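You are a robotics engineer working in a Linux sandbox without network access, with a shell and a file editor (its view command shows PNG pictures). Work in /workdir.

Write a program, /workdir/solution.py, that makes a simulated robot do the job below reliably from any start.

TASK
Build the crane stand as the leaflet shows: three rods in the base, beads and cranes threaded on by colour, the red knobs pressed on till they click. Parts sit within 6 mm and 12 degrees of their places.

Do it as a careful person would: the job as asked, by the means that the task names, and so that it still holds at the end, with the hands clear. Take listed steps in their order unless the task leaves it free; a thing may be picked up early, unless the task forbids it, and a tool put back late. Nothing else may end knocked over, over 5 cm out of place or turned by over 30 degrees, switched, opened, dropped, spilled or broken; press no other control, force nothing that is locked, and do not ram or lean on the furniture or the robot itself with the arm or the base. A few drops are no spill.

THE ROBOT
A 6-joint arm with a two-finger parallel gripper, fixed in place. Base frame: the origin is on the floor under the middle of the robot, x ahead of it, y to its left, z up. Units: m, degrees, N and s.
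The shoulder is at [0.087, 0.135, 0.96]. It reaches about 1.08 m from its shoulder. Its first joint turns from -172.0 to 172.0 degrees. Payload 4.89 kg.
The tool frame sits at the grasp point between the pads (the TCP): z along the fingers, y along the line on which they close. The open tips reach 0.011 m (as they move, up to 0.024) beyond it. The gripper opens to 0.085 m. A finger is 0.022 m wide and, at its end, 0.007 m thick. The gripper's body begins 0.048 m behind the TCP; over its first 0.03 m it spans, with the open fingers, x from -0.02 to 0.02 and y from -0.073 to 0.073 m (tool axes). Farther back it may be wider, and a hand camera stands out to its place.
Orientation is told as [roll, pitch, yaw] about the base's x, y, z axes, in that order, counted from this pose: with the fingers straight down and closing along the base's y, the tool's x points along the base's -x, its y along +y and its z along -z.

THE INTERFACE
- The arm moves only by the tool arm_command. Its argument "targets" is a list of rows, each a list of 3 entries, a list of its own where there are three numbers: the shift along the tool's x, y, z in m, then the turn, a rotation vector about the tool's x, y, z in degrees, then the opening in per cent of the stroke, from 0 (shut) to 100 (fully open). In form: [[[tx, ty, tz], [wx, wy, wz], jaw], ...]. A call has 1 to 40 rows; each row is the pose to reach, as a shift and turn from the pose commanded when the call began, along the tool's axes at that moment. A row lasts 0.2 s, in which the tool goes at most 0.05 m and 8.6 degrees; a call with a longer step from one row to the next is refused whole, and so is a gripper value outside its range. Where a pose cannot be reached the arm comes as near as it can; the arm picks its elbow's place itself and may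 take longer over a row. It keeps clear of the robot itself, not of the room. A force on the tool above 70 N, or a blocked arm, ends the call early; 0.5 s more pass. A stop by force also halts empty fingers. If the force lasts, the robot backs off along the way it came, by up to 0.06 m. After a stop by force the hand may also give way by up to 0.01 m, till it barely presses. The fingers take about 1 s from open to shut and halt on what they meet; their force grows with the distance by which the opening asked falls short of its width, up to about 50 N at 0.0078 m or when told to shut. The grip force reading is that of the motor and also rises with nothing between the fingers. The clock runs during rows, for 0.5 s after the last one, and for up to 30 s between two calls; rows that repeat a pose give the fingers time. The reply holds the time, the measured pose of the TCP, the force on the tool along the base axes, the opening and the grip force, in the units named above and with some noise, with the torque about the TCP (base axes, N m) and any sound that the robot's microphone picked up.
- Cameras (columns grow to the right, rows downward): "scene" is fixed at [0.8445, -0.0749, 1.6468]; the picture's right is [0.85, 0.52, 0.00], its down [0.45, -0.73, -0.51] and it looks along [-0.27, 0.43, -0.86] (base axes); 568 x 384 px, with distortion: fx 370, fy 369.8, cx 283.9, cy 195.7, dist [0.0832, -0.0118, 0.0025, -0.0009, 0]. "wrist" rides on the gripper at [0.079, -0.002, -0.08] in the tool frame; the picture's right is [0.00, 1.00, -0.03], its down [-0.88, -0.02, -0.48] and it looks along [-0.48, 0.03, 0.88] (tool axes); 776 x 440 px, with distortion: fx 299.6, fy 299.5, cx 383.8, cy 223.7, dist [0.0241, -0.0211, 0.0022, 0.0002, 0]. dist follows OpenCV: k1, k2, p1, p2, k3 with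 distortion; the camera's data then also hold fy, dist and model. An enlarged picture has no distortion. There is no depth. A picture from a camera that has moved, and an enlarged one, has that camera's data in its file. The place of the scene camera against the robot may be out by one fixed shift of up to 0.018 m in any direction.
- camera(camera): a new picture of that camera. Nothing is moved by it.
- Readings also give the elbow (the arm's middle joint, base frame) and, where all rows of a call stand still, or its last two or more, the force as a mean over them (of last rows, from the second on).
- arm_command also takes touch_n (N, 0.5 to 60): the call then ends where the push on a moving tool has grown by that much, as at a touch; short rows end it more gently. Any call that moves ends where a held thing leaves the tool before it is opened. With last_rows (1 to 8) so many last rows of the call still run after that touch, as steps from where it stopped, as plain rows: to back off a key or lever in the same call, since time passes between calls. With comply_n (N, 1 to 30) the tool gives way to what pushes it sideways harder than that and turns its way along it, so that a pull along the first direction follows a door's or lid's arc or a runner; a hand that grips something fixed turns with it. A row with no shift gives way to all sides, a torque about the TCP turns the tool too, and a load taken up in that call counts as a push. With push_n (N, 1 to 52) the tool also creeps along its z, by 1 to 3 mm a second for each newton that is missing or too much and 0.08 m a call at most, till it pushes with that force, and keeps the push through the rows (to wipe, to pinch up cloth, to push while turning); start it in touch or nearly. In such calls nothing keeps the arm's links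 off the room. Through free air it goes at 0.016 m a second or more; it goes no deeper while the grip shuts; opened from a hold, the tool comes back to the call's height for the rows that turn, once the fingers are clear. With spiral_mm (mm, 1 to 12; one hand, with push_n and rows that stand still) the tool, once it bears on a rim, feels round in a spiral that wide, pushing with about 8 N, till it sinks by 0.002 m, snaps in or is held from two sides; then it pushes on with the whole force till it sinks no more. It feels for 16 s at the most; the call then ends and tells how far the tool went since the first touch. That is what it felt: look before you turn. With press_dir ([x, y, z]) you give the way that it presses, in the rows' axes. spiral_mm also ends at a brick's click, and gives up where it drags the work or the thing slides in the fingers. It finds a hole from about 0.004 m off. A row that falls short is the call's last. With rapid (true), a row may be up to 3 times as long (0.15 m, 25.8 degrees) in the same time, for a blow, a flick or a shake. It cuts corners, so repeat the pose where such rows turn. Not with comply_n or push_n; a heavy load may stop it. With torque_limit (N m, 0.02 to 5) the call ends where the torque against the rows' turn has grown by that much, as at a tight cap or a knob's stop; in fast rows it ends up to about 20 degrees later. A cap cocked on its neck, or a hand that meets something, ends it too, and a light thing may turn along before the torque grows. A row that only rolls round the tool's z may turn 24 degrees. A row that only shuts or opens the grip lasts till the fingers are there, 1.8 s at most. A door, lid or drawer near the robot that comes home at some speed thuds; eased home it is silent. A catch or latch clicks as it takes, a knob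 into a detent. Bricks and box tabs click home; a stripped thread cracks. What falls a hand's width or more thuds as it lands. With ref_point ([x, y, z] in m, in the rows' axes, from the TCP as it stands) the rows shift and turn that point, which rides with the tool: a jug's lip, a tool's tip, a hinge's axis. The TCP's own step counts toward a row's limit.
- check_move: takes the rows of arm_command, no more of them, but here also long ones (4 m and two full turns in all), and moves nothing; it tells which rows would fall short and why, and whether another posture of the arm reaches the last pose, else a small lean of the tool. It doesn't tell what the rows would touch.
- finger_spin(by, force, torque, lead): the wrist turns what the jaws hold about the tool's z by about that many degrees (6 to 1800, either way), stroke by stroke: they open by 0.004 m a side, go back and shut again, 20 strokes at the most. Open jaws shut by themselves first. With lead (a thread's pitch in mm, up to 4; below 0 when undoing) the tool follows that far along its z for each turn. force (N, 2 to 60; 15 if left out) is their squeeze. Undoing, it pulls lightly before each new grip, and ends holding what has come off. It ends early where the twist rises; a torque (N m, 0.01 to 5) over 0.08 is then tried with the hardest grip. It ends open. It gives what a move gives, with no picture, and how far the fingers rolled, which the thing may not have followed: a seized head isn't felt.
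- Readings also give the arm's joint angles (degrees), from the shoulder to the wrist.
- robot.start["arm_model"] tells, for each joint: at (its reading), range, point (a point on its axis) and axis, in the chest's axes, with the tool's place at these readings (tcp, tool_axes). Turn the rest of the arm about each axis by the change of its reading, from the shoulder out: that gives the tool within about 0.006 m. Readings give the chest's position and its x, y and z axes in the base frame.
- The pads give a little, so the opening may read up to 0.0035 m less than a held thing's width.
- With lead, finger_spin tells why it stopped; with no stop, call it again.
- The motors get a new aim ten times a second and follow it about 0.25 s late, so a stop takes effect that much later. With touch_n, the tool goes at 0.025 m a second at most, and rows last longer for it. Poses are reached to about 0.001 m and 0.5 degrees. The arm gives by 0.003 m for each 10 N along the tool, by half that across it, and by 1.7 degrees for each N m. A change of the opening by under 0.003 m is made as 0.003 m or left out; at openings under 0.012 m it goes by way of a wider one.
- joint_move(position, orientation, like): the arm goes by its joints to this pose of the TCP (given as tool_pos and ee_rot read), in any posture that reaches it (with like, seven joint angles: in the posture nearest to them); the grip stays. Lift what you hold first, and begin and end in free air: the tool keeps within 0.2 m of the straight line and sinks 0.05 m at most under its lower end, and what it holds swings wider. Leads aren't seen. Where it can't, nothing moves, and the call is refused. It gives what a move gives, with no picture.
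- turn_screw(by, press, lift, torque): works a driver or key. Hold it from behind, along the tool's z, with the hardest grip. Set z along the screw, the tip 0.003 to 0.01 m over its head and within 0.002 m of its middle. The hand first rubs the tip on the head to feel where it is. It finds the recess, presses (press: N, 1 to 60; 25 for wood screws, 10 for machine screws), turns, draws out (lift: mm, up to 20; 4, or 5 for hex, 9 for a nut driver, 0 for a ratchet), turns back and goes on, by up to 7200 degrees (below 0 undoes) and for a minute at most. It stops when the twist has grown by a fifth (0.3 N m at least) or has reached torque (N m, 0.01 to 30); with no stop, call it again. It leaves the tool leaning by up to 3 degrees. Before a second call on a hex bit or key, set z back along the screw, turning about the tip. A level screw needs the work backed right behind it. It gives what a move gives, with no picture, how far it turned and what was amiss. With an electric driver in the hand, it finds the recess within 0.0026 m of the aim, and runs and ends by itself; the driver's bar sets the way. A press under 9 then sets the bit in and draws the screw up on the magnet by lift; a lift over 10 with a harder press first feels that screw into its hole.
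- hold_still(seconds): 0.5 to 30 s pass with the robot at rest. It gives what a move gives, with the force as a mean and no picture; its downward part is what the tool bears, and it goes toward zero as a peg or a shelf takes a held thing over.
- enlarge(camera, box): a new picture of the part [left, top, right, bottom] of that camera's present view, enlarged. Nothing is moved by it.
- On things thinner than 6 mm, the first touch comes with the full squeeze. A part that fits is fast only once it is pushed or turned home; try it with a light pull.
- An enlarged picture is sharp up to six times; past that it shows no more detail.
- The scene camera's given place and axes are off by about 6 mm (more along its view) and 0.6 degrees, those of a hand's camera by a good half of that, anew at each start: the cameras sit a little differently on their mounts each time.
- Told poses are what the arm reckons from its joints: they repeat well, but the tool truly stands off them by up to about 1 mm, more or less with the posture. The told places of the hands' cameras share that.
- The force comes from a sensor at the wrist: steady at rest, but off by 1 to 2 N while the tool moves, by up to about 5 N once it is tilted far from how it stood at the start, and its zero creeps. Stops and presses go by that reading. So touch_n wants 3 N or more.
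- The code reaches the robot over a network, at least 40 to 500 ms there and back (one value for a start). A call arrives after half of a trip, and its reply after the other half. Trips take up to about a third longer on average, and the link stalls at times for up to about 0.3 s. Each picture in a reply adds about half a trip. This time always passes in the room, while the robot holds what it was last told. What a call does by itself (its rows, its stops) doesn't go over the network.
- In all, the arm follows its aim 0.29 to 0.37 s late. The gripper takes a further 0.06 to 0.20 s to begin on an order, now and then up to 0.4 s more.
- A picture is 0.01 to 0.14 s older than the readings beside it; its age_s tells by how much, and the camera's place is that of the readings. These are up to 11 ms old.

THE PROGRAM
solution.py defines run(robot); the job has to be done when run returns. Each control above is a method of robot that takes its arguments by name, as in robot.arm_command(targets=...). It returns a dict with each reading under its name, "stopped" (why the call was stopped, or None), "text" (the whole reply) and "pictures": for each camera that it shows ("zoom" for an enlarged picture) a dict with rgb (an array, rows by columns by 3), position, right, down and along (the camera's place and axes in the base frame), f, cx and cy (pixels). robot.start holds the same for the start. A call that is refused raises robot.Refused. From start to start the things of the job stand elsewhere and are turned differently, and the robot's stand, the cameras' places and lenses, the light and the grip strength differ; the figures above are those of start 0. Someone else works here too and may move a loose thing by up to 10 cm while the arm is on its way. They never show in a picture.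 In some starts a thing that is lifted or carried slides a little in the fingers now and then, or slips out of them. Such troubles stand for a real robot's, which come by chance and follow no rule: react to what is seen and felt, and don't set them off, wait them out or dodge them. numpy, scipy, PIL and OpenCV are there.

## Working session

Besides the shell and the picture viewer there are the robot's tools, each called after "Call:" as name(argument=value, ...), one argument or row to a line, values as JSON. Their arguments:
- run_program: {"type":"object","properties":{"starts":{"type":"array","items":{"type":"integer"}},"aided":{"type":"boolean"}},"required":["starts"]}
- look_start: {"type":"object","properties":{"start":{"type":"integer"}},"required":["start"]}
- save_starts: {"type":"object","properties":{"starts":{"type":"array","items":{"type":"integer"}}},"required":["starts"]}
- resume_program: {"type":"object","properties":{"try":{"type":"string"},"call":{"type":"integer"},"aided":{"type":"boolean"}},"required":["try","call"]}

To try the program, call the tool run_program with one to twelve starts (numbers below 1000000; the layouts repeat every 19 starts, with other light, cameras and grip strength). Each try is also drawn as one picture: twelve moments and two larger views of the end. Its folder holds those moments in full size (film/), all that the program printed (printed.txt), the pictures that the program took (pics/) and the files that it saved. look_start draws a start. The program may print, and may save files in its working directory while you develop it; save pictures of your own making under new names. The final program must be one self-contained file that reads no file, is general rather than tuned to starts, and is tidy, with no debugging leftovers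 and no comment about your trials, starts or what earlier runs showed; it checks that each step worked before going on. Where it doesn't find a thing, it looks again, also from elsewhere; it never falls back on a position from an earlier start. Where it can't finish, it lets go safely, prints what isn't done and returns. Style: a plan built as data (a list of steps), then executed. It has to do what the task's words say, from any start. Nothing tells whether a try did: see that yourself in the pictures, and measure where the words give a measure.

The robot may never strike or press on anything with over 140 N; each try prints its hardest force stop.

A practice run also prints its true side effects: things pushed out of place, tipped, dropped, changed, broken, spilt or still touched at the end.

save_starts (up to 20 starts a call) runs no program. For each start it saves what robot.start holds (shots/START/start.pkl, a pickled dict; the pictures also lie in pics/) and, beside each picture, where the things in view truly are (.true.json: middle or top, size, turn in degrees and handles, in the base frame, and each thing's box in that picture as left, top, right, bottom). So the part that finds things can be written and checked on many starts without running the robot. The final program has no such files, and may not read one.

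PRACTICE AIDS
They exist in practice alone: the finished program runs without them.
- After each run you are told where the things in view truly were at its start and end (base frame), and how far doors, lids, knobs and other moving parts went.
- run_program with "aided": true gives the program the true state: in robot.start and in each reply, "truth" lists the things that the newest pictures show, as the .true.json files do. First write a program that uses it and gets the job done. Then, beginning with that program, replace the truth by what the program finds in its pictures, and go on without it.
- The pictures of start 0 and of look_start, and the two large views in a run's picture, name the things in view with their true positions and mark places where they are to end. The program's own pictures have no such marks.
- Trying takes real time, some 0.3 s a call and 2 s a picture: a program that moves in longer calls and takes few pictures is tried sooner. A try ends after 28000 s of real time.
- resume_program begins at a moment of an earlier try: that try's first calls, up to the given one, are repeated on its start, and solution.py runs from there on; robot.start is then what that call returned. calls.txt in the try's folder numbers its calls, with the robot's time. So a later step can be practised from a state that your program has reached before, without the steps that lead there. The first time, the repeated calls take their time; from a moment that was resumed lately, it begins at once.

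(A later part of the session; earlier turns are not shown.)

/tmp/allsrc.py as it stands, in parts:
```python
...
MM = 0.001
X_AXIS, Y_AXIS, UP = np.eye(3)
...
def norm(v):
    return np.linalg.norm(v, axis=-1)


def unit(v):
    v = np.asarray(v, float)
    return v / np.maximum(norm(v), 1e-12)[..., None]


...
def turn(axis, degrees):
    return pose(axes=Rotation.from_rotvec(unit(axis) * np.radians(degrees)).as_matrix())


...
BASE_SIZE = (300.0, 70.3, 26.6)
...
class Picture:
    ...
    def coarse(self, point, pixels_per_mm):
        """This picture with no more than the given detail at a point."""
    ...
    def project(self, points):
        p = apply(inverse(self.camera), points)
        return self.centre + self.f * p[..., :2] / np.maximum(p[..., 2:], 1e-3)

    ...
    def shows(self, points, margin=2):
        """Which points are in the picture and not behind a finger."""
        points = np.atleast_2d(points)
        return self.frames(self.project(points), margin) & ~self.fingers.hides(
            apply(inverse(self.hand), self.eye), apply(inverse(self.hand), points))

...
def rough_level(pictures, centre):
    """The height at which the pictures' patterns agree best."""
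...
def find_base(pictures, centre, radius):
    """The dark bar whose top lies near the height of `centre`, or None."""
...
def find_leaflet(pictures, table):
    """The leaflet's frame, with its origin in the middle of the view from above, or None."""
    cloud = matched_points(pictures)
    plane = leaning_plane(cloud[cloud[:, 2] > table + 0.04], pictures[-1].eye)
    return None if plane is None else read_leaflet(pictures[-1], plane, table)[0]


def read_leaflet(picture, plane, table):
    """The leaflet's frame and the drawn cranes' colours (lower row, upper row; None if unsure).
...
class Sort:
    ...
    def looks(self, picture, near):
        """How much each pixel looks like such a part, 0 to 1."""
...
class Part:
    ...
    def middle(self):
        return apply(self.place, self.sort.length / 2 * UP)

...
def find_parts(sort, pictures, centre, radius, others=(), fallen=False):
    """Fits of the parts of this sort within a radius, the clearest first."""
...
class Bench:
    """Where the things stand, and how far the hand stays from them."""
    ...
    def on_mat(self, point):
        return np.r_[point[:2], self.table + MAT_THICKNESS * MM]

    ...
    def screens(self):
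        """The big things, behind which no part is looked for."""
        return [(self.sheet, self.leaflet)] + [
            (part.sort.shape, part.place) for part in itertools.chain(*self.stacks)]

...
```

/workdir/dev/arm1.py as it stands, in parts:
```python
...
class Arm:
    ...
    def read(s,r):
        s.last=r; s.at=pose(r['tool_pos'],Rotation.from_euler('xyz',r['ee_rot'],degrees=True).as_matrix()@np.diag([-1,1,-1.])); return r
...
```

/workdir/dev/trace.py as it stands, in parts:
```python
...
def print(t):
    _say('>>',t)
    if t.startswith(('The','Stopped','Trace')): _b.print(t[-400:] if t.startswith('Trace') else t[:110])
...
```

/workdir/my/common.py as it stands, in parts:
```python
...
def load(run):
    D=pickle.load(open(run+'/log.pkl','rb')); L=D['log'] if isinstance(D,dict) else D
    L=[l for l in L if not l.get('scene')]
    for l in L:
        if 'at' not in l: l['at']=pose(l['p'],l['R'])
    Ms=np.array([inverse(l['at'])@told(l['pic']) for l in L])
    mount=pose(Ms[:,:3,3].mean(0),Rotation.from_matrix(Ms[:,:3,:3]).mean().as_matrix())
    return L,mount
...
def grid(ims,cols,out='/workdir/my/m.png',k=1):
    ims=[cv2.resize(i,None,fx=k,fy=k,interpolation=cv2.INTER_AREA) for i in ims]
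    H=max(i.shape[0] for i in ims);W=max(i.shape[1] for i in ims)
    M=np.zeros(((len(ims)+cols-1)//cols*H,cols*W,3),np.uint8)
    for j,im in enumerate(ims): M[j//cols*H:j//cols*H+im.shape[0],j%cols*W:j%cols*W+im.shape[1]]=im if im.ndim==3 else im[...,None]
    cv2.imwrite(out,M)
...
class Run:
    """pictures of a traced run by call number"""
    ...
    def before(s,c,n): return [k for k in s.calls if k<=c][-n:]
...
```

```bash
cd /workdir && cat src/f_arm.py src/h_plan.py; cat my/common.py; cat dev/trace.py
```

```text
# ---------------------------------------------------------------- the arm and its camera

WIDE_OPEN = 0.085
ROWS_PER_CALL = 40


class Kinematics:
    """The arm's joints for given poses of the hand, with the elbow up."""

    def __init__(self, start):
        model, chest = start["arm_model"], np.array(start["chest position"])
        points, axes = np.array(model["point"]) + chest, np.array(model["axis"])
        across = unit(axes[1])
        wrist = points[5] + axes[5] * ((points[6] - points[5]) @ axes[5])
        self.hub = points[0]
        self.upper, self.fore, self.link = (
            norm(np.cross(b - a, across))
            for a, b in ((points[1], points[3]), (points[3], points[4]), (points[4], wrist)))
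        self.side = (wrist - self.hub) @ across
        self.hand = norm(np.array(model["tcp"]) + chest - wrist)
        self.limits = np.delete(model["range"], 2, 0) + (5, -5)
        self.limits[2] = (18, 150)
        self.limits[3] = (0, 235)
        self.limits[4] = (25, 155)

    def solve(self, hands):
        """The joint angles, and points along the wrist and the forearm."""
        hands = np.reshape(hands, (-1, 4, 4))
        x, z = hands[:, :3, 0], hands[:, :3, 2]
        wrist = hands[:, :3, 3] - self.hand * z
        arm = wrist - self.hub
        q1 = bearing(arm) - np.degrees(np.arcsin(np.clip(self.side / norm(arm[:, :2]), -1, 1)))
        out, across = heading(q1), heading(q1 + 90)
        link = unit(np.cross(z, across))
        knuckle = wrist - self.link * link
        r, h = np.sum((knuckle - self.hub) * out, 1), knuckle[:, 2] - self.hub[2]
        bend = np.arccos(np.clip((r * r + h * h - self.upper ** 2 - self.fore ** 2)
                                 / (2 * self.upper * self.fore), -1, 1))
        lean = np.arctan2(r, h) - np.arctan2(self.fore * np.sin(bend),
                                             self.upper + self.fore * np.cos(bend))
        q4 = np.degrees(lean + bend + np.arctan2(link[:, 2], np.sum(link * out, 1)))
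        q6 = np.degrees(np.arctan2(np.sum(np.cross(x, link) * z, 1), -np.sum(link * x, 1)))
        joints = np.stack([q1, np.degrees(lean), np.degrees(bend), q4, angle_between(across, z), q6], 1)
        elbow = self.hub + self.upper * (np.sin(lean)[:, None] * out + np.cos(lean)[:, None] * UP)
        forearm = np.linspace(knuckle - self.side * across, elbow, 6)
        return joints, np.stack([wrist + 0.06 * z, wrist, knuckle, *forearm[:4]], 1)

    def reaches(self, hands):
        """Whether the arm can go through these poses, one after the other."""
        joints = self.solve(hands)[0]
        return bool(((joints > self.limits[:, 0]) & (joints < self.limits[:, 1])).all()
                    and (np.abs(np.diff(joints, axis=0)) < 70).all())

    def glide(self, a, b, step):
        """Poses from a to b that ease in and out and keep the wrist off its stop."""
        joints = self.solve([a, b])[0]
        spin = np.diff(joints[:, 0] - joints[:, 5])[0]
        level = [swing(T[:3, 2], -UP) @ T[:3, 1] for T in (a, b)]
        spin += wrap(bearing(level[1]) - bearing(level[0]) - spin)
        rest = turn_vector((turn(UP, spin) @ a)[:3, :3].T @ b[:3, :3])
        way = b[:3, 3] - a[:3, 3]
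        count = int(np.ceil(max(norm(way) / step, (abs(spin) + norm(rest)) / 5.6, 1)))
        shares = np.arange(1, count + 1) / count
        return [pose(a[:3, 3] + way * t, (turn(UP, spin * t) @ a @ turn(rest, norm(rest) * t))[:3, :3])
                for t in shares ** 2 * (3 - 2 * shares)]


def straight(a, b, step):
    """Evenly spaced poses from a (left out) to b."""
    rest, way = turn_vector(a[:3, :3].T @ b[:3, :3]), b[:3, 3] - a[:3, 3]
    count = int(np.ceil(max(norm(way) / step, norm(rest) / 4, 1)))
    return [shifted(a @ turn(rest, norm(rest) * t), way * t) for t in np.arange(1, count + 1) / count]


class Arm:
    """Moves the hand along poses in the base frame and keeps the newest readings."""

    def __init__(self, robot):
        self.robot, self.kinematics = robot, Kinematics(robot.start)
        self.at = self.gap = self.force = None
        self.clicks = 0
        self.note(robot.start)
        self.aim, self.opening = self.at, WIDE_OPEN

    def note(self, reply):
        axes = Rotation.from_euler("xyz", reply["ee_rot"], degrees=True).as_matrix()
        self.at = pose(reply["tool_pos"], axes @ np.diag([-1.0, 1.0, -1.0]))
        self.gap = reply["finger_gap"]
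        self.force = np.array(reply.get("mean force", reply["force"]), float)
        self.listen(reply)

    def listen(self, reply):
        self.clicks += any(word in str(reply.get("heard")) for word in ("snap", "click"))
        return reply

    def follow(self, poses, **options):
        """Goes through the poses; True if something stopped the hand on the way."""
        for first in range(0, len(poses), ROWS_PER_CALL):
            chunk = poses[first:first + ROWS_PER_CALL]
            rows = [[step[:3, 3].tolist(), turn_vector(step[:3, :3]).tolist(),
                     float(100 * self.opening / WIDE_OPEN)] for step in inverse(self.aim) @ chunk]
            reply = self.robot.arm_command(targets=rows, **options)
            self.note(reply)
            stopped = reply["stopped"]
            self.aim = self.at if stopped or "push_n" in options else chunk[-1]
            if stopped and "left the tool" in stopped:
                raise Slipped("it slipped out of the fingers")
            if stopped:
                return True
        return False

    def fly(self, poses):
        """Goes through free air, where the readings also tell what pose is commanded."""
        if self.follow(poses):
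            raise Setback("the hand was stopped on its way")
        shift = self.at[:3, 3] - self.aim[:3, 3]
        twist = turn_vector(self.aim[:3, :3].T @ self.at[:3, :3])
        trust = 1.0 if norm(shift) > 1.5 * MM or norm(twist) > 0.8 else 0.2
        self.aim = shifted(self.aim @ turn(twist, trust * norm(twist)), trust * shift)

    def back_off(self):
        self.follow(straight(self.aim, self.aim @ pose(-0.05 * UP), 0.01))

    def set_gap(self, gap):
        if abs(gap - self.opening) > 0.1 * MM:
            self.opening = float(np.clip(gap, 0, WIDE_OPEN))
            self.follow([self.aim] * 2)


class Eye:
    """The wrist camera. Its true place on the hand is found from the look of the pads."""

    def __init__(self, robot, arm):
        self.robot, self.arm, self.lens = robot, arm, robot.start["pictures"]["wrist"]
        self.told_mounts = [inverse(arm.at) @ self.told(self.lens)]
        self.mount, self.cast = self.told_mounts[0], np.ones(3)
        self.size = np.array(self.lens["rgb"].shape[1::-1])

    @staticmethod
    def told(shot):
        axes = np.array([shot["right"], shot["down"], shot["along"]]).T
        return pose(shot["position"], Rotation.from_matrix(axes).as_matrix())

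    def pixel(self, hand, point):
        """Where a point appears in the whole picture, and its depth."""
        p = apply(inverse(hand @ self.mount), point)
        return self.lens["f"] * p[:2] / max(p[2], 1e-3) + (self.lens["cx"], self.lens["cy"]), p[2]

    def sees(self, hand, gap, point):
        pixel = self.pixel(hand, point)[0]
        around = apply(inverse(hand), point) + 3 * MM * np.vstack([np.eye(3), -np.eye(3)])
        return (((pixel > 25) & (pixel < self.size - 25)).all()
                and not finger_shape(round(gap, 3)).hides(self.mount[:3, 3], around).any())

    def shoot(self, point, field):
        if point is None:
            return self.arm.listen(self.robot.camera(camera="wrist"))["pictures"]["wrist"]
        pixel, depth = self.pixel(self.arm.at, point)
        half = self.size / 2 * np.clip(field * self.lens["f"] / depth / self.size[1], 1 / 6, 0.9)
        middle = np.clip(pixel, half, self.size - half)
        box = [int(v) for v in (*(middle - half), *(middle + half))]
        return self.arm.listen(self.robot.enlarge(camera="wrist", box=box))["pictures"]["zoom"]

    def take(self, point=None, field=None):
        """The whole view, or one that is `field` metres high round a point."""
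        shot = self.shoot(point, field)
        self.told_mounts.append(inverse(self.arm.at) @ self.told(shot))
        mean = np.mean(self.told_mounts, 0)
        hand = self.told(shot) @ inverse(pose(mean[:3, 3], Rotation.from_matrix(mean[:3, :3]).as_matrix()))
        return Picture(shot, hand @ self.mount, hand, self.arm.gap, self.cast)

    def calibrate(self):
        """Whether the pads were seen well enough."""
        pictures = []
        for gap, field in ((0.02, 0.05), (WIDE_OPEN, 0.085)):
            self.arm.set_gap(gap)
            shot = self.shoot(apply(self.arm.at, (0.011, 0, finger_reach(gap) - 0.019)), field)
            pictures.append(Picture(shot, self.told_mounts[0], pose(), self.arm.gap))
        pads = fit_pads(pictures)
        if pads.score > GOOD_FIT:
            self.mount = inverse(pads.place) @ self.told_mounts[0]
            self.cast = colour_cast(pictures[-1], pads.place)
        return pads.score > GOOD_FIT


# ---------------------------------------------------------------- choosing grips

# The point of the part's axis that is gripped (mm below its top), how far the
# fingertips reach past it, and by how much the fingers squeeze.
GRIPS = {"rod": (18, 14, 3.6), "bead": (9.4, 5, 2), "crane": (4.5, 5, 2), "knob": (6.5, 4.5, 4)}
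HOVER = 14 * MM


@dataclass
class Stance:
    """How the hand holds a part over a post; `hand` has the part's lower end at the origin."""
    cost: float
    hand: np.ndarray
    drop: float
    views: list


@dataclass
class Grasp:
    cost: float
    part: Part
    place: np.ndarray
    hand: np.ndarray
    opening: float
    above: np.ndarray
    views: list


def upright_grips(part):
    """(cost, the part's place, the hand's pose) for grips that come from the part's top."""
    sort = part.sort
    below, bite, _ = GRIPS[sort.kind]
    for side, tilt in itertools.product(range(0, 360, 15), (0, -10, 10, -20, 20, -30, 30, -42)):
        askew = abs(wrap(2 * side)) / 2 if sort.kind == "crane" else 0
        reach = finger_reach(sort.width) - (bite - 2.5 * ramp(askew, 15, 45)) * MM
        hand = pose((sort.length - below * MM) * UP, hand_axes(side, tilt)) @ pose(-reach * UP)
        yield 0.3 * abs(tilt) + 0.5 * askew, part.place, part.place @ hand


def lying_grips(part):
    """The same for a lying part: the hand leans toward the end that is to come up."""
    sort = part.sort
    flipped = part.place @ sort.end_over_end
    share, leans, spare = (0.8, (12, 20), 0) if sort.kind == "rod" else (0.55, (40, 30, 20), MM)
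    for place in [part.place, flipped] if sort.kind == "bead" else [part.place]:
        axis = place[:3, 2]
        across = unit(np.cross(axis, UP))
        spot = pose(apply(place, share * sort.length * UP),
                    np.array([np.cross(across, axis), across, axis]).T)
        for (rank, lean), sign in itertools.product(enumerate(leans), (1, -1)):
            hand = spot @ pose(axes=hand_axes(90 + 90 * sign, sign * (90 - lean)))
            corner = apply(hand, (11 * MM * sign, 0, finger_reach(sort.width))) - hand[:3, 3]
            depth = min(spot[2, 3] - part.lowest - spare, 8 * MM)
            yield 5 * rank, place, shifted(hand, 2 * MM * axis - depth * UP - corner)


def pushing_hands(scale):
    """(cost, the hand's pose on a crane) with the shut fingertips at a wing, the tail or the neck.
    The narrow sides of the pads push most exactly."""
    limbs = (((0, 42, 18), 0), ((0, -42, 18), 0), ((-31, 0, 26), 15), ((27, 0, 24), 15))
    for (spot, cost), lean, swerve, roll in itertools.product(
            limbs, (20, 45, 60, 72), (0, 30, -30, 60, -60), (90, -90, 0, 180)):
        tips = pose(np.array(spot) * MM * scale) @ turn(UP, bearing(np.array(spot)) + swerve) @ turn(Y_AXIS, lean)
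        yield (cost + abs(swerve) / 3 + 20 * (roll % 180 == 0),
               tips @ pose(axes=hand_axes(roll)) @ pose(-finger_reach(0) * UP))


def pinched(place):
    """A part's place in the tool frame once the pads have centred it."""
    axis = place[:3, 2]
    return pose(place[:3, 3] * (1, 0, 1), swing(axis, unit(axis * (1, 0, 1))) @ place[:3, :3])


class Planner:
    """Chooses grips that are free and in reach both where a part lies and where it goes."""

    def __init__(self, pilot):
        self.pilot, self.bench, self.arm = pilot, pilot.bench, pilot.arm
        self.kinematics = pilot.kinematics
        self.blocked = []

    def awkwardness(self, hand):
        roll = self.kinematics.solve(hand)[0][0, 5]
        change = norm(turn_vector(self.arm.aim[:3, :3].T @ hand[:3, :3]))
        nearby = norm((self.arm.aim - hand)[:2, 3]) < 0.1
        return (0.3 * angle_between(hand[:3, 2], -UP) + 0.03 * abs(roll) + 0.05 * change * nearby
                + 500 * self.pilot.overreach(hand))

    def stance(self, load, post):
        """The best way to bring a part (in the tool frame) down on a post, or None."""
        bench, sort = self.bench, load.sort
        entry, seat, rod = bench.entry(post), bench.seat(sort, post), bench.stacks[post][:1]
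        cloud = bench.obstacles(*rod)
        shaft = apply(rod[0].place, rod[0].sort.skin) if rod else np.zeros((0, 3))
        spins = [bearing(bench.base[:3, 0])] if sort.kind == "crane" else range(0, 360, 15)
        hands = [turn(UP, spin) @ inverse(load.place) for spin in spins]
        costs = [self.awkwardness(shifted(hand, entry)) for hand in hands]

        def is_clear(hand):
            return (self.pilot.clearance(hand, sort.width + 8 * MM, cloud) > 3.5 * MM
                    and self.pilot.clearance(hand, sort.width + 4 * MM, shaft) > 3.5 * MM)

        for k in np.argsort(costs):
            above, way = shifted(hands[k], entry + HOVER * UP), line_points(entry, seat, 3 * MM)
            if not self.kinematics.reaches([above, shifted(hands[k], seat)]):
                continue
            clear = list(itertools.takewhile(lambda p: is_clear(shifted(hands[k], p)), way))
            if len(clear) < min(len(way), 9):
                continue
            views = self.pilot.viewpoints(above, sort.width, entry, load)
            if views:
                drop = (clear[-1] - seat)[2]
                cost = costs[k] + (25 + drop / MM) * (sort.kind == "crane" and drop > 0)
                return Stance(cost, hands[k], drop, views)
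        return None

    def grasp(self, part, post):
        """The best way to take a part that is to go on a post, or None."""
        sort, cloud, best = part.sort, self.bench.obstacles(part), None
        own = apply(part.place, sort.skin)
        limbs = own[norm(sort.skin[:, :2]) > sort.width / 2 + 2.5 * MM]
        lying = sort.kind != "crane" and abs(part.place[2, 2]) < 0.6
        grips = [(cost + self.awkwardness(hand), place, hand)
                 for cost, place, hand in (lying_grips if lying else upright_grips)(part)]
        for cost, place, hand in sorted(grips, key=lambda grip: grip[0]):
            if best and cost + 4 > best.cost:
                break
            tips = apply(hand, finger_reach(sort.width) * UP)
            above = shifted(hand, (own[:, 2].max() + HOVER - tips[2]) * UP)
            if not self.kinematics.reaches([above, hand]):
                continue
            for opening in sort.width + np.array([10, 7, 5]) * MM:
                room = min(self.pilot.clearance(shifted(hand, rise * UP), opening, cloud)
                           for rise in (0, 0.012, 0.03))
                room = min(room, 3 * self.pilot.clearance(hand, opening, limbs))
                if room > 6 * MM:
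                    break
            cost += 6 * max(7 - room / MM, 0) + 40 * sum(
                norm((hand - other)[:3, 3]) < 0.02 and abs(hand[:3, 1] @ other[:3, 1]) > 0.9
                and hand[:3, 2] @ other[:3, 2] > 0.97 for other in self.blocked)
            if room < MM or best and cost > best.cost:
                continue
            stance = self.stance(Part(sort, pinched(inverse(hand) @ place)), post)
            if stance and (not best or cost + stance.cost < best.cost):
                views = self.pilot.viewpoints(above, opening, focus(part))
                if views:
                    best = Grasp(cost + stance.cost, part, place, hand, opening, above, views)
        return best

    def press(self, knob):
        """The pose in which the shut fingertips rest on a knob, or None."""
        top, cloud = apply(knob.place, knob.sort.length * UP), self.bench.obstacles(knob)
        for tilt, side in itertools.product((0, -8, -16, -28), (0, 45, -45, 90, -90)):
            tips = pose(top, hand_axes(bearing(self.kinematics.hub - top) + side, tilt))
            hand = tips @ pose((-9 * MM * (tilt != 0), 0, -finger_reach(0)))
            if all(self.pilot.is_free(shifted(hand, rise * UP), 0, cloud) for rise in (0, 0.03)):
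                return hand
        return None

    def stroke(self, crane, angle):
        """Poses in which the shut fingers come in, push a crane round its rod by as much
        of an angle as there is room for, and leave; or None."""
        pilot, cloud, best = self.pilot, self.bench.obstacles(crane), (np.inf, None)
        own = apply(crane.place, crane.sort.shape.surface(MM))

        def carried(hand, degrees, back=0.0):
            return crane.place @ turn(UP, np.sign(angle) * degrees) @ hand @ pose(-back * UP)

        def is_free(hand):
            return self.kinematics.reaches(hand) and pilot.clearance(hand, 0, cloud) > 4 * MM

        options = [(cost + self.awkwardness(carried(hand, 0)), hand)
                   for cost, hand in pushing_hands(self.bench.scale)]
        for cost, hand in sorted(options, key=lambda option: option[0]):
            if cost > best[0] or not self.kinematics.reaches(carried(hand, -25)):
                continue
            touch = next((a for a in range(0, -50, -1) if pilot.clearance(carried(hand, a), 0, own) > 0), 0)
            backs = np.linspace(0.05, 0, 9)
            poses = [carried(hand, touch - 8, back) for back in backs]
            if not touch or pilot.clearance(poses[-1], 0, own) < 2 * MM or not all(map(is_free, poses)):
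                continue
            turns = list(itertools.takewhile(lambda a: is_free(carried(hand, touch + a)),
                                             line_points([-6], [abs(angle)], 2.5)[:, 0]))
            if turns and turns[-1] > 3:
                poses += [carried(hand, touch + a) for a in turns + turns[-1:] * 2]
                poses += [carried(hand, touch + turns[-1] - 8, back) for back in [0, *backs[::-1]]]
                if cost + abs(angle) - turns[-1] < best[0] and self.kinematics.reaches(poses):
                    best = cost + abs(angle) - turns[-1], poses
        return best[1]


def focus(part):
    """The point of a part that matters for the grip."""
    return apply(part.place, part.sort.length * UP * (0.88 if part.sort.kind == "rod" else 0.6))


import glob,pickle,json,time,sys
_src=''.join(open(f).read() for f in sorted(glob.glob('/workdir/src/*.py')))
open('/tmp/allsrc.py','w').write(_src)
exec(compile(_src,'/tmp/allsrc.py','exec'))
np.set_printoptions(precision=2,suppress=True,linewidth=160)
def told(w): return pose(w['position'],Rotation.from_matrix(np.array([w['right'],w['down'],w['along']]).T).as_matrix())
def load(run):
    D=pickle.load(open(run+'/log.pkl','rb')); L=D['log'] if isinstance(D,dict) else D
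    L=[l for l in L if not l.get('scene')]
    for l in L:
        if 'at' not in l: l['at']=pose(l['p'],l['R'])
    Ms=np.array([inverse(l['at'])@told(l['pic']) for l in L])
    mount=pose(Ms[:,:3,3].mean(0),Rotation.from_matrix(Ms[:,:3,:3]).mean().as_matrix())
    return L,mount
def mk(l,mount,true):
    hand=told(l['pic'])@inverse(mount); return Picture(l['pic'],hand@true,hand,l['gap'])
def draw(m,place,im=None,col=(0,0,255),k=1):
    if im is None: im=cv2.resize(m.picture.rgb[:,:,::-1],None,fx=k,fy=k,interpolation=cv2.INTER_CUBIC)
    m.lay(place)
    for p,n,r in zip(m.pixels,m.normals,m.rim):
        cv2.circle(im,tuple(np.round(((p+.5)*k-.5)*16).astype(int)),12,col if r else (255,0,255),-1,cv2.LINE_AA,4)
    return im
def grid(ims,cols,out='/workdir/my/m.png',k=1):
    ims=[cv2.resize(i,None,fx=k,fy=k,interpolation=cv2.INTER_AREA) for i in ims]
    H=max(i.shape[0] for i in ims);W=max(i.shape[1] for i in ims)
    M=np.zeros(((len(ims)+cols-1)//cols*H,cols*W,3),np.uint8)
    for j,im in enumerate(ims): M[j//cols*H:j//cols*H+im.shape[0],j%cols*W:j%cols*W+im.shape[1]]=im if im.ndim==3 else im[...,None]
    cv2.imwrite(out,M)
def truth(n): return json.load(open(f'/workdir/shots/{n%19}/pics/000_scene.true.json'))['things']
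import os
def calibrated(run):
    L,mount=load(run); N={l['name']:l for l in L}
    f='/tmp/cal_'+run.strip('/').split('_')[-1]+'.pkl'
    if not os.path.exists(f):
        P=[Picture(N[n]['pic'],mount,np.eye(4),N[n]['gap'] if N[n]['gap']>0.002 else -0.0013) for n in(('pads_open','pads_shut') if 'pads_open' in N else ('open','f20'))]
        pl=fit_pads(P).place
        pickle.dump((inverse(pl)@mount,colour_cast(P[0],pl)),open(f,'wb'))
    true,cast=pickle.load(open(f,'rb'))
    def mk(l):
        hand=told(l['pic'])@inverse(mount); return Picture(l['pic'],hand@true,hand,l['gap'],cast)
    return lambda *names:[mk(l) for l in L if l['name'] in names or (names[0].endswith('*') and l['name'].startswith(names[0][:-1]))]

class Run:
    """pictures of a traced run by call number"""
    def __init__(s,run):
        s.dir=run if '/' in run else glob.glob('/workdir/runs/'+run+'*')[0]
        s.start,s.L=pickle.load(open(s.dir+'/calls.pkl','rb'))
        files=[f for f in sorted(glob.glob(s.dir+'/pics/*.png'),key=lambda f:int(os.path.basename(f).split('_')[0])) if not os.path.basename(f).startswith('000_')]
        s.calls=[i+1 for i,(n,k,e) in enumerate(s.L) if e['pictures']]
        s.files=dict(zip(s.calls,files)); s.state={}
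        class R: pass
        r=R(); r.start=s.start; arm=Arm(r); s.eye=Eye(r,arm); s.arm=arm
        for i,(n,k,e) in enumerate(s.L):
            if 'tool_pos' in e: arm.note(e)
            s.state[i+1]=(arm.at,arm.gap)
        Ms=np.array([inverse(s.state[c][0])@told(s.shot(c,False)) for c in s.calls])
        s.told=pose(Ms[:,:3,3].mean(0),Rotation.from_matrix(Ms[:,:3,:3]).mean().as_matrix())
        first=[c for c in s.calls if s.L[c-1][0]=='camera'][0]
        cal=[c for c in s.calls if c<first][-2:]
        P=[Picture(s.shot(c),s.eye.told_mounts[0],pose(),s.state[c][1]) for c in cal]
        pl=fit_pads(P).place; s.mount=inverse(pl)@s.eye.told_mounts[0]; s.cast=colour_cast(P[-1],pl)
        s.eye.mount,s.eye.cast=s.mount,s.cast
    def shot(s,c,rgb=True):
        d=dict(list(s.L[c-1][2]['pictures'].values())[0])
        if rgb: d['rgb']=cv2.imread(s.files[c])[:,:,::-1].copy()
        return d
    def __call__(s,*cs):
        out=[]
        for c in cs:
            d=s.shot(c); hand=told(d)@inverse(s.told); out.append(Picture(d,hand@s.mount,hand,s.state[c][1],s.cast))
        return out
    def before(s,c,n): return [k for k in s.calls if k<=c][-n:]
    def show(s,cs,cols=3,k=.66):
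        ims=[]
        for c in cs:
            im=cv2.imread(s.files[c]); cv2.putText(im,str(c),(5,25),0,.9,(255,0,255),2); ims.append(im)
        grid(ims,cols,k=k)
def mock(n):
    """pilot on the true layout n (leaflet placed as in a surveyed layout)"""
    S=pickle.load(open('/tmp/surv.pkl','rb')); st=pickle.load(open(f'/workdir/shots/{n}/start.pkl','rb'))
    class R: start=st
    arm=Arm(R); eye=Eye(R,arm); T=truth(n); tb=[t for t in T if 'base' in t['name']][0]
    base=pose([*tb['centre'][:2],tb['foot_top_z'][1]])@turn(UP,tb['yaw'])
    if base[:3,1]@base[:3,3]<0: base=base@turn(UP,180)
    b0,_,_,l0=S.get(n,S[0])
    if b0[:3,0]@l0[:3,0]<0: b0=b0@turn(UP,180)
    bench=Bench(base,tb['size'][0]/.3,l0 if n in S else base@inverse(b0)@l0)
    bench.extent=np.vstack([bench.extent]+[t['centre'] for t in T])
    return Pilot(arm,eye,bench),T
def build(bench,upto=6):
    for post in range(3):
        for nm in ['rod','bead','red crane','bead','blue crane','knob'][:upto]:
            s=bench.sorts[nm]; bench.stacks[post].append(Part(s,pose(bench.seat(s,post),bench.base[:3,:3])))


# ======== dev tracing
import time as _time, pickle as _pickle, traceback as _tb
np.set_printoptions(precision=2, suppress=True, linewidth=200)
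_T0=_time.time(); _N=[0]; _LOG=[]; _PICS=[]; _STATE={}
import builtins as _b
_F=[]
def _say(*a):
    if not _F: _F.append(open('trace.txt','w'))
    _b.print('[%d %.0fs]'%(_N[0],_time.process_time()),*a,flush=True,file=_F[0])
def print(t):
    _say('>>',t)
    if t.startswith(('The','Stopped','Trace')): _b.print(t[-400:] if t.startswith('Trace') else t[:110])
def _d(A,B): return '%s %s'%((A-B)[:3,3]*1000,turn_vector(A[:3,:3]@B[:3,:3].T))
def _fit(f): return 'None' if f is None else 'score %.2f/%.2f at %s lean %.1f yaw %.1f'%(f.score,f.worst,f.place[:3,3]*1000,angle_between(f.place[:3,2],UP),bearing(f.place[:3,0]))
def _overlay(name,shape,place,pictures):
    ims=[]
    for p in pictures:
        im=p.rgb[:,:,::-1].copy(); m=Match(shape,p); m.lay(place)
        for q in m.pixels: cv2.circle(im,tuple(np.round(q*16).astype(int)),14,(255,0,255),-1,cv2.LINE_AA,4)
        ims.append(im)
    if ims: cv2.imwrite('ov_%03d_%s.jpg'%(_N[0],name.replace(' ','_')),np.hstack([i[:440] for i in ims]),[1,88])
def _hook(owner,name,after):
    old=owner[name] if isinstance(owner,dict) else getattr(owner,name)
    def new(*a,**k):
        g=after(*a,**k); next(g); r=old(*a,**k)
        try: g.send(r)
        except StopIteration: pass
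        return r
    owner.__setitem__(name,new) if isinstance(owner,dict) else setattr(owner,name,new)
def _h(owner,name): return lambda f:_hook(owner,name,f)
@_h(globals(),'fit_pads')
def _(p):
    f=yield; _say('pads',_fit(f),turn_vector(f.place[:3,:3]))
@_h(globals(),'find_base')
def _(p,*a):
    f=yield; _say('base',_fit(f),f and f.scale)
@_h(globals(),'measure_part')
def _(part,pictures,*a):
    f=yield; _say('  measure',part.sort.name,_fit(f),'moved',f and (Part(part.sort,f.place).middle-part.middle)*1000)
    _overlay('m_'+part.sort.name,part.sort.shape,f.place if f else part.place,pictures)
@_h(globals(),'measure_shape')
def _(shape,hue,guess,pictures,reach):
    f=yield; _say('    shape',_fit(f),'moved',(f.place-guess)[:3,3]*1000); _overlay('shape',shape,f.place,pictures)
@_h(Scout,'fit_in_place')
def _(s,part,pictures,*a):
    old=part.place; r=yield; f=r or _STATE['fit']; _say('  inplace',part.sort.name,r is not None,'%.2f/%.2f'%(f.score,f.worst),_d(f.place,old)); _overlay('in_'+part.sort.name,part.sort.shape,f.place,pictures)
@_h(Eye,'take')
def _(s,*a):
    p=yield; _PICS[:]=[p]
@_h(globals(),'refine')
def _(*a,**k):
    _STATE['fit']=yield; _STATE.setdefault('all',[]).append(_STATE['fit'])
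@_h(globals(),'fit_in_hand')
def _(load,pictures):
    _STATE['all']=[]; r=yield; F=_STATE['all'][1::2]; b=max(F[1:],key=lambda f:f.evidence)
    _say('  load','SLID' if r is b.place else 'kept' if r is F[0].place else 'NONE',load.sort.name,'%.2f'%F[0].score,_d(F[0].place,load.place),'| %.2f'%b.score,_d(b.place,load.place)); _overlay('load',load.sort.shape,r,pictures)
@_h(Planner,'stroke')
def _(s,crane,angle):
    r=yield; _say('  stroke',crane.sort.name,'%.1f'%angle,r and (len(r),s.kinematics.solve(r[8])[0][0].round()))
@_h(Scout,'read_colours')
def _(s):
    _say('colours',(yield))
@_h(Scout,'register')
def _(s,pictures,centre,*a):
    yield; _say('register',centre,' '.join('%s%d%s'%(k[:3],len(s.known(v)),'*'*sum(not p.upright for p in s.known(v))) for k,v in s.bench.sorts.items()))
    ims=[]
    for p in pictures[:3]:
        im=p.rgb[:440,:,::-1].copy()
        for part in s.bench.loose:
            m=Match(part.sort.shape,p); m.lay(part.place,120)
            for q in m.pixels: im[min(int(q[1]+.5),439),int(q[0]+.5)]=(255,0,255)
        ims.append(im)
    cv2.imwrite('ov_%03d_reg.jpg'%_N[0],np.hstack(ims),[1,92])
@_h(Builder,'do')
def _(s,step):
    _say('STEP',step); yield
@_h(Builder,'take')
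def _(s,g):
    _say('  take cost %.0f tilt %.0f open %.1f q'%(g.cost,angle_between(g.hand[:3,2],-UP),g.opening*1000),s.arm.kinematics.solve(g.hand)[0][0].round()); yield
    _say('  taken gap %.2f width %.2f'%(s.arm.gap*1000,g.part.sort.width*1000),'offcentre %.2f'%(1000*apply(inverse(g.hand),focus(g.part))[1]))
@_h(Builder,'lower')
def _(s,st,post,*a):
    r=yield; _say('  lower',r,a[0],'drop %.1f'%(st.drop*1000),'vs seat',((s.arm.at@s.load.place)[:3,3]-s.bench.seat(s.load.sort,post))*1000,'F',s.arm.force,'q',s.arm.kinematics.solve(s.arm.at)[0][0].round())
class _Robot:
    def __init__(s,r): s.r=r; s.start=r.start; s.Refused=r.Refused
    def __getattr__(s,name):
        def call(**k):
            _N[0]+=1; r=getattr(s.r,name)(**k)
            e={a:b for a,b in r.items() if a not in('pictures','text')}
            e['pictures']={c:{a:b for a,b in p.items() if a!='rgb'} for c,p in r.get('pictures',{}).items()}
            _LOG.append((name,k,e))
            if r.get('stopped') or r.get('heard'): _say('    !',(r.get('stopped') or '')[:70],r.get('heard'),np.array(r.get('force')),np.array(r.get('tool_pos'))*1000)
            return r
        return call
_run=run
def run(robot):
    try: _run(_Robot(robot))
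    except Exception: print(_tb.format_exc())
    _say('END real %.0f s'%(_time.time()-_T0),_LOG[-1][2].get('clock'))
    if type(robot).__name__!='Replay': _pickle.dump((robot.start,_LOG),open('calls.pkl','wb'))
```

```bash
cd /workdir && cat my/ed.py my/replay.py && ls runs | tail -20 && ls runs/014_start3 | head -30 && grep -n "register\|colours\|base\|STEP\|>>" runs/014_start3/printed.txt | head -60; nproc
```

```text
def sub(f,a,b,n=1):
    p='/workdir/'+(f if '/' in f else 'src/'+f); s=open(p).read()
    assert s.count(a)==n,(f,s.count(a),a[:80]); open(p,'w').write(s.replace(a,b))
def between(f,a,z,b):
    p='/workdir/'+(f if '/' in f else 'src/'+f); s=open(p).read()
    assert s.count(a)==1,(f,s.count(a),a[:80]); i=s.index(a); j=s.index(z,i+1) if z else len(s); open(p,'w').write(s[:i]+b+s[j:])
"""replay.py run [last call]: runs solution.py against the recorded replies of a traced run"""
import sys,pickle,glob,os,cv2
d=glob.glob('/workdir/runs/'+sys.argv[1]+'*')[0]; last=int(sys.argv[2]) if len(sys.argv)>2 else 10**9
class Done(BaseException): pass
class Replay:
    class Refused(Exception): pass
    def __init__(s):
        s.start,s.L=pickle.load(open(d+'/calls.pkl','rb')); s.i=0
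        files=[f for f in sorted(glob.glob(d+'/pics/*.png'),key=lambda f:int(os.path.basename(f).split('_')[0])) if not os.path.basename(f).startswith('000_')]
        s.files=dict(zip([i for i,(n,k,e) in enumerate(s.L) if e['pictures']],files))
    def __getattr__(s,name):
        def call(**k):
            if s.i>=min(last,len(s.L)): raise Done()
            if s.L[s.i][0]!=name:
                print('MISMATCH',s.i+1,name)
                if name=='arm_command': raise Done()
                s.i-=1
            e=dict(s.L[s.i][2]); e['pictures']={c:dict(p,rgb=cv2.imread(s.files[s.i])[:,:,::-1].copy()) for c,p in e['pictures'].items()}
            s.i+=1; return e
        return call
os.makedirs('/tmp/rp',exist_ok=True); os.chdir('/tmp/rp')
src=sys.argv[3] if len(sys.argv)>3 else '/workdir/solution.py'
G={'__name__':'__main__'}; exec(compile(open(src).read(),src,'exec'),G)
try: G['run'](Replay())
except Done:
    tb=sys.exc_info()[2]; FR={}
    while tb: FR[tb.tb_frame.f_code.co_name]=tb.tb_frame.f_locals; tb=tb.tb_next
011_start16
011_start2
011_start4
011_start6
011_start7
011_start9
012_start0
013_start0
014_start1
014_start10
014_start11
014_start15
014_start17
014_start18
014_start23
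014_start26
014_start3
014_start35
014_start5
014_start8
calls.pkl
calls.txt
film
film.png
ov_019_reg.jpg
ov_025_reg.jpg
ov_031_reg.jpg
ov_036_m_rod.jpg
ov_036_shape.jpg
ov_044_shape.jpg
ov_046_load.jpg
ov_052_shape.jpg
ov_057_m_rod.jpg
ov_057_shape.jpg
ov_065_shape.jpg
ov_067_load.jpg
ov_073_shape.jpg
ov_078_m_rod.jpg
ov_078_shape.jpg
ov_086_shape.jpg
ov_088_load.jpg
ov_094_shape.jpg
ov_099_m_bead.jpg
ov_107_shape.jpg
ov_108_load.jpg
ov_114_in_bead.jpg
ov_119_m_bead.jpg
ov_126_reg.jpg
ov_131_m_bead.jpg
ov_138_reg.jpg
2:[17 3s] base score 0.95/0.91 at [597.77 500.19 758.9 ] lean 0.0 yaw 139.3 1.009982928095097
3:[19 4s] colours ['red', 'yellow', 'orange', 'blue', 'purple', 'green']
4:[19 12s] register [0.6  0.5  0.74] rod0 bea5 kno3 rin3 peg0 red1 ora1 yel1 gre1 blu1 pur1
5:[25 21s] register [0.84 0.24 0.74] rod3 bea5 kno3 rin3 peg4 red1 ora1 yel1 gre1 blu1 pur1
6:[31 29s] register [0.9  0.16 0.74] rod3 bea6 kno3 rin3 peg6 red1 ora1 yel1 gre1 blu1 pur1
7:[31 29s] STEP put the rod (left)
16:[52 31s] STEP put the rod (middle)
26:[73 32s] STEP put the rod (right)
36:[94 34s] STEP put the bead (left)
44:[114 36s] STEP put the bead (middle)
46:[126 43s] register [0.76 0.35 0.74] rod0 bea5 kno3 rin3 peg6 red1 ora1 yel1 gre1 blu1 pur1
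49:[138 52s] register [0.76 0.35 0.74] rod0 bea5 kno3 rin3 peg6 red1 ora1 yel1 gre1 blu1 pur1
52:[150 60s] register [0.76 0.35 0.74] rod0 bea5 kno3 rin3 peg6 red1 ora1 yel1 gre1 blu1 pur1
61:[170 62s] STEP put the bead (right)
69:[190 63s] STEP put the red crane (left)
71:[202 74s] register [0.4  0.8  0.74] rod0 bea3 kno3 rin3 peg6 red1 ora1 yel1 gre1 blu1 pur1
74:[214 84s] register [0.4  0.8  0.74] rod0 bea3* kno3 rin3 peg7 red1 ora1 yel1 gre1 blu1 pur1
77:[226 93s] register [0.4  0.8  0.74] rod0 bea3* kno3 rin3 peg7 red1 ora1 yel1 gre1 blu1 pur1
80:[238 103s] register [0.4  0.8  0.74] rod0 bea3* kno3 rin3 peg7 red1 ora1 yel1 gre1 blu1 pur1
83:[250 113s] register [0.4  0.8  0.74] rod0 bea3* kno3 rin3 peg7 red1 ora1 yel1 gre1 blu1 pur1
92:[270 116s] STEP put the yellow crane (middle)
100:[290 120s] STEP put the orange crane (right)
108:[310 124s] STEP put the bead (left)
116:[330 126s] STEP put the bead (middle)
124:[350 127s] STEP put the bead (right)
125:[357 136s] register [0.47 0.72 0.74] rod0 bea1* kno3 rin3 peg9 red0 ora0 yel0 gre1 blu1 pur1
127:[363 145s] register [0.47 0.72 0.74] rod0 bea1* kno3 rin3 peg9 red0 ora0 yel0 gre1 blu1 pur1
129:[369 153s] register [0.58 0.76 0.74] rod0 bea1* kno3 rin3 peg9 red0 ora0 yel0 gre1 blu1 pur1
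131:[375 160s] register [0.58 0.76 0.74] rod0 bea1* kno3 rin3 peg9 red0 ora0 yel0 gre1 blu1 pur1
133:[381 168s] register [0.58 0.76 0.74] rod0 bea1* kno3 rin3 peg9 red0 ora0 yel0 gre1 blu1 pur1
135:[387 175s] register [0.58 0.76 0.74] rod0 bea1* kno3 rin3 peg9 red0 ora0 yel0 gre1 blu1 pur1
137:[393 183s] register [0.58 0.76 0.74] rod0 bea1* kno3 rin3 peg9 red0 ora0 yel0 gre1 blu1 pur1
139:[399 191s] register [0.58 0.76 0.74] rod0 bea1* kno3 rin3 peg9 red0 ora0 yel0 gre1 blu1 pur1
2
```

```bash
cd /workdir && python - <<'E'
import json
T=json.load(open('shots/26/pics/000_scene.true.json'))
for t in T['things']: print(t)
E
ls shots; ls runs/014_start26 | grep -v ov_
```

```text
{'name': 'slate crane base', 'centre': [0.521, 0.347, 0.748], 'size': [0.305, 0.072, 0.027], 'yaw': -135.0, 'tilt': 0, 'foot_top_z': [0.735, 0.762], 'box': [231, 105, 286, 211]}
{'name': 'brass rod', 'centre': [0.839, 0.204, 0.814], 'size': [0.008, 0.008, 0.143], 'yaw': 60.0, 'tilt': 0, 'foot_top_z': [0.742, 0.885], 'box': [379, 124, 390, 147]}
{'name': 'white paper bead', 'centre': [0.672, 0.143, 0.747], 'size': [0.015, 0.015, 0.025], 'yaw': 89.0, 'tilt': 0, 'foot_top_z': [0.735, 0.76]}
{'name': 'small red crane', 'centre': [0.455, 0.74, 0.758], 'size': [0.08, 0.104, 0.046], 'yaw': -179.0, 'tilt': 0, 'foot_top_z': [0.733, 0.784], 'box': [164, 47, 186, 73]}
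{'name': 'white paper bead', 'centre': [0.746, -0.037, 0.755], 'size': [0.015, 0.015, 0.025], 'yaw': 53.0, 'tilt': 0, 'foot_top_z': [0.742, 0.768], 'box': [398, 228, 405, 235]}
{'name': 'small blue crane', 'centre': [0.325, 0.581, 0.766], 'size': [0.08, 0.104, 0.046], 'yaw': 45.0, 'tilt': 0, 'foot_top_z': [0.741, 0.791], 'box': [143, 107, 177, 130]}
{'name': 'brass rod', 'centre': [0.852, 0.174, 0.814], 'size': [0.008, 0.008, 0.143], 'yaw': -116.0, 'tilt': 0, 'foot_top_z': [0.742, 0.885], 'box': [389, 131, 401, 153]}
{'name': 'white paper bead', 'centre': [0.757, 0.038, 0.755], 'size': [0.015, 0.015, 0.025], 'yaw': 176.0, 'tilt': 0, 'foot_top_z': [0.742, 0.768], 'box': [386, 203, 393, 210]}
{'name': 'small yellow crane', 'centre': [0.406, 0.498, 0.766], 'size': [0.08, 0.104, 0.046], 'yaw': 45.0, 'tilt': 0, 'foot_top_z': [0.741, 0.791], 'box': [182, 117, 216, 139]}
{'name': 'white paper bead', 'centre': [0.812, 0.127, 0.755], 'size': [0.015, 0.015, 0.025], 'yaw': -26.0, 'tilt': 0, 'foot_top_z': [0.742, 0.768], 'box': [385, 167, 391, 175]}
{'name': 'small orange crane', 'centre': [0.336, 0.429, 0.766], 'size': [0.08, 0.104, 0.046], 'yaw': 45.0, 'tilt': 0, 'foot_top_z': [0.741, 0.791], 'box': [170, 148, 205, 171]}
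{'name': 'brass rod', 'centre': [0.904, 0.172, 0.814], 'size': [0.008, 0.008, 0.143], 'yaw': -45.0, 'tilt': 0, 'foot_top_z': [0.742, 0.885], 'box': [405, 123, 418, 146]}
{'name': 'white paper bead', 'centre': [0.89, 0.06, 0.755], 'size': [0.015, 0.015, 0.025], 'yaw': 9.0, 'tilt': 0, 'foot_top_z': [0.742, 0.768], 'box': [422, 174, 428, 180]}
{'name': 'small purple crane', 'centre': [0.477, 0.568, 0.766], 'size': [0.08, 0.104, 0.046], 'yaw': 45.0, 'tilt': 0, 'foot_top_z': [0.741, 0.791], 'box': [192, 88, 226, 109]}
{'name': 'white paper bead', 'centre': [0.887, 0.097, 0.755], 'size': [0.015, 0.015, 0.025], 'yaw': 21.0, 'tilt': 0, 'foot_top_z': [0.742, 0.768], 'box': [413, 163, 420, 171]}
{'name': 'small green crane', 'centre': [0.255, 0.512, 0.766], 'size': [0.08, 0.104, 0.046], 'yaw': 45.0, 'tilt': 0, 'foot_top_z': [0.741, 0.791], 'box': [131, 138, 165, 161]}
0
1
10
11
12
13
14
15
16
17
18
19
2
20
23
26
3
33
35
38
4
42
5
6
7
8
9
calls.pkl
calls.txt
film
film.png
pics
printed.txt
solution.py
trace.txt
```

```bash
cd /workdir && cat >> my/common.py <<'E'
def truth_of(n):
    d=f'/workdir/shots/{n}/pics/'; T=json.load(open(d+'000_scene.true.json'))['things']
    for t in json.load(open(d+'000_wrist.true.json'))['things']:
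        if not any(t['name']==u['name'] and norm(np.subtract(t['centre'],u['centre']))<.004 for u in T): T.append(t)
    return T
def bench_of(R):
    """bench as surveyed in a traced run (cached)"""
    f='/tmp/bench_'+os.path.basename(R.dir)+'.pkl'
    if not os.path.exists(f):
        cs=[c for c in R.calls if R.L[c-1][0]=='camera'][:6]; P=R(*cs)
        centre=R.arm.kinematics.hub*(1,1,0)+0.72*unit((P[2].eye-R.arm.kinematics.hub)*(1,1,0))
        centre[2]=rough_level(P[:-1],centre)+11*MM; b=find_base(P[:-1],centre,0.45)
        l=find_leaflet(P,b.place[2,3]-BASE_SIZE[2]*MM)
        l=read_leaflet(R([c for c in R.calls if c>cs[-1]][0])[0],l,b.place[2,3]-BASE_SIZE[2]*MM)[0]
        pickle.dump((b.place@turn(UP,0 if b.place[:3,0]@l[:3,0]>0 else 180),b.scale,l),open(f,'wb'))
    return Bench(*pickle.load(open(f,'rb')))
def registers(R):
    """(call, centre) of the searches of a traced run"""
    import re
    f=R.dir+'/trace.txt'
    return [(int(m[1]),np.array(m[2].split(),float)) for m in re.finditer(r'\[(\d+) \d+s\] register \[(.*?)\]',open(f).read())]
E
cat > my/t_reg.py <<'E'
from common import *
from multiprocessing import Pool
KINDS=sys.argv[1].split(',') if len(sys.argv)>1 else ['bead']
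def one(d):
    R=Run(d); n=int(d.split('start')[1]); B=bench_of(R); T=truth_of(n); out=[]
    for c,centre in [r for r in registers(R)[1:] if r[0]<50][:2]:
        if any(R.L[k][0]=='arm_command' and 'touch_n' in R.L[k][1] for k in range(c)): continue
        P=R(*R.before(c,3)); centre=B.on_mat(centre)
        for kind in KINDS:
            s=B.sorts[kind]; t0=time.process_time()
            F=find_parts(s,P,centre,0.22,B.screens(),True); dt=time.process_time()-t0
            tr=[np.array(t['centre']) for t in T if kind in t['name'] and 'base' not in t['name']]
            line=f'{n:3d} c{c} {kind} {dt:.1f}s: '
            used=set()
            for f in F:
                p=Part(s,f.place); e=[norm(p.middle-t) for t in tr]; k=int(np.argmin(e)) if e else -1
                ok=e and e[k]<.012; used|={k} if ok else set()
                line+=('%.2f/%.2f/%d%s'%(f.score,f.worst,f.evidence,'' if p.upright else '*'))+(' ' if ok else 'FP%s '%p.middle[:2].round(3))
            for k,t in enumerate(tr):
                if k not in used and abs(t-centre)[:2].max()<.22: line+=' MISS%s z%.0f v%d'%(t[:2].round(3),(t[2]-B.table)*1000,sum(p.shows(t)[0] for p in P))
            out.append(line)
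    return '\n'.join(out)
np.set_printoptions(precision=3)
cv2.setNumThreads(1)
with Pool(2) as p:
    for o in p.imap(one,sorted(glob.glob('/workdir/runs/'+(sys.argv[2] if len(sys.argv)>2 else '014')+'*'))): print(o,flush=True)
E
cd my && time python t_reg.py bead
```

```text
  1 c25 bead 1.9s: 0.90/0.83/233 0.87/0.85/210 0.87/0.86/223 0.86/0.83/218 0.86/0.82/215 0.84/0.80/207 
 10 c25 bead 1.8s: 0.87/0.87/221 0.86/0.84/216 0.85/0.82/214 0.85/0.81/216 0.74/0.70/157  MISS[0.776 0.123] z21 v3
 11 c25 bead 1.8s: 0.94/0.91/252 0.88/0.86/231 0.87/0.79/220 0.87/0.82/220 0.86/0.82/216  MISS[0.698 0.249] z20 v2
 11 c31 bead 2.0s: 0.90/0.84/234 0.88/0.83/222 0.85/0.84/142 0.85/0.79/212  MISS[0.698 0.249] z20 v1
 15 c25 bead 1.9s: 0.90/0.89/237 0.90/0.89/237 0.89/0.87/230 0.88/0.87/228 0.87/0.79/223 0.87/0.84/218 
 17 c25 bead 1.8s: 0.84/0.79/205 0.83/0.82/209 0.83/0.74/202 0.55/0.38/70  MISS[0.657 0.211] z25 v3 MISS[0.613 0.142] z25 v2
 17 c31 bead 1.8s: 0.86/0.77/215 0.84/0.82/205 0.83/0.78/198 0.83/0.82/203 0.79/0.78/180  MISS[0.613 0.142] z25 v3
 18 c25 bead 1.8s: 0.84/0.82/211 0.83/0.81/203 0.82/0.79/198 0.78/0.67/188  MISS[0.752 0.241] z13 v3 MISS[0.839 0.321] z13 v3
 23 c25 bead 2.0s: 0.92/0.87/247 0.91/0.87/240 0.90/0.88/238 0.88/0.84/229 0.87/0.84/229 0.87/0.80/220 
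 26 c25 bead 2.1s: 0.88/0.85/225 0.88/0.83/227 0.85/0.81/210 0.84/0.81/208 0.84/0.80/208  MISS[0.672 0.143] z14 v3
 26 c31 bead 2.1s: 0.87/0.85/147 0.85/0.83/213 0.85/0.84/214 0.85/0.83/211  MISS[ 0.746 -0.037] z22 v1
  3 c25 bead 2.0s: 0.87/0.85/220 0.87/0.86/220 0.87/0.84/220 0.82/0.75/207  MISS[0.732 0.285] z23 v3 MISS[0.76 0.35] z15 v3
  3 c31 bead 2.0s: 0.90/0.86/237 0.90/0.87/235 0.87/0.83/219 0.79/0.78/120  MISS[0.732 0.285] z23 v1 MISS[0.722 0.222] z23 v1
 35 c25 bead 1.9s: 0.88/0.83/227 0.87/0.83/220 0.86/0.83/220 0.84/0.74/207 0.76/0.61/174 0.68/0.53/133 
 35 c31 bead 1.9s: 0.56/0.47/41*FP[0.277 0.675] 
  5 c25 bead 1.7s: 0.89/0.85/230 0.85/0.80/213 0.85/0.80/208  MISS[0.718 0.373] z29 v3 MISS[0.792 0.144] z29 v3 MISS[0.695 0.266] z29 v3
  5 c31 bead 1.7s: 0.58/0.46/52*FP[0.47  0.552] 0.55/0.50/56*FP[0.484 0.687] 
  8 c25 bead 1.7s: 0.92/0.87/247 0.92/0.89/244 0.89/0.85/232 0.88/0.86/229 0.86/0.85/219 0.82/0.74/205 0.57/0.52/47*FP[0.673 0.357] 
real	0m40.226s
user	1m15.715s
sys	0m2.909s
```

```bash
cd /workdir/my && cat > t_miss.py <<'E'
from common import *
cases=[(10,25,(0.776,0.123)),(11,25,(0.698,0.249)),(17,25,(0.657,0.211)),(18,25,(0.752,0.241)),(18,25,(0.839,0.321)),(26,25,(0.672,0.143)),(3,25,(0.732,0.285)),(3,25,(0.76,0.35)),(5,25,(0.718,0.373)),(5,25,(0.792,0.144))]
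ims=[]
for n,c,xy in cases:
    R=Run(f'/workdir/runs/014_start{n}'); B=bench_of(R); T=truth_of(n)
    t=min(T,key=lambda t:norm(np.array(t['centre'][:2])-xy)); tb=[u for u in T if 'base' in u['name']][0]
    print(n,t['foot_top_z'],'table true',tb['foot_top_z'],'est %.4f'%B.table,'scale %.3f true %.3f'%(B.scale,tb['size'][0]/.3))
    s=B.sorts['bead']; centre=B.on_mat(dict(registers(R))[c])
    for p in R(*R.before(c,3)):
        p=p.coarse(centre,1.3); L=s.looks(p,centre); u,v=p.project(np.array(t['centre']))
        a=cv2.getRectSubPix(p.rgb[:,:,::-1].copy(),(64,64),(u,v)); b=cv2.getRectSubPix((L*255).astype(np.uint8),(64,64),(u,v))
        ims.append(cv2.resize(np.hstack([a,np.dstack([b]*3)]),None,fx=2,fy=2,interpolation=cv2.INTER_CUBIC))
grid(ims,6)
E
python t_miss.py
```

```text
10 [0.742, 0.766] table true [0.734, 0.76] est 0.7335 scale 0.986 true 0.990
11 [0.742, 0.766] table true [0.734, 0.76] est 0.7336 scale 0.986 true 0.983
17 [0.742, 0.767] table true [0.734, 0.762] est 0.7304 scale 1.046 true 1.047
18 [0.741, 0.766] table true [0.741, 0.767] est 0.7398 scale 0.991 true 0.993
18 [0.741, 0.766] table true [0.741, 0.767] est 0.7398 scale 0.991 true 0.993
26 [0.735, 0.76] table true [0.735, 0.762] est 0.7334 scale 1.016 true 1.017
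3 [0.742, 0.767] table true [0.735, 0.761] est 0.7321 scale 1.010 true 1.010
3 [0.735, 0.76] table true [0.735, 0.761] est 0.7321 scale 1.010 true 1.010
5 [0.739, 0.764] table true [0.731, 0.758] est 0.7227 scale 1.045 true 1.033
5 [0.739, 0.764] table true [0.731, 0.758] est 0.7227 scale 1.045 true 1.033
```

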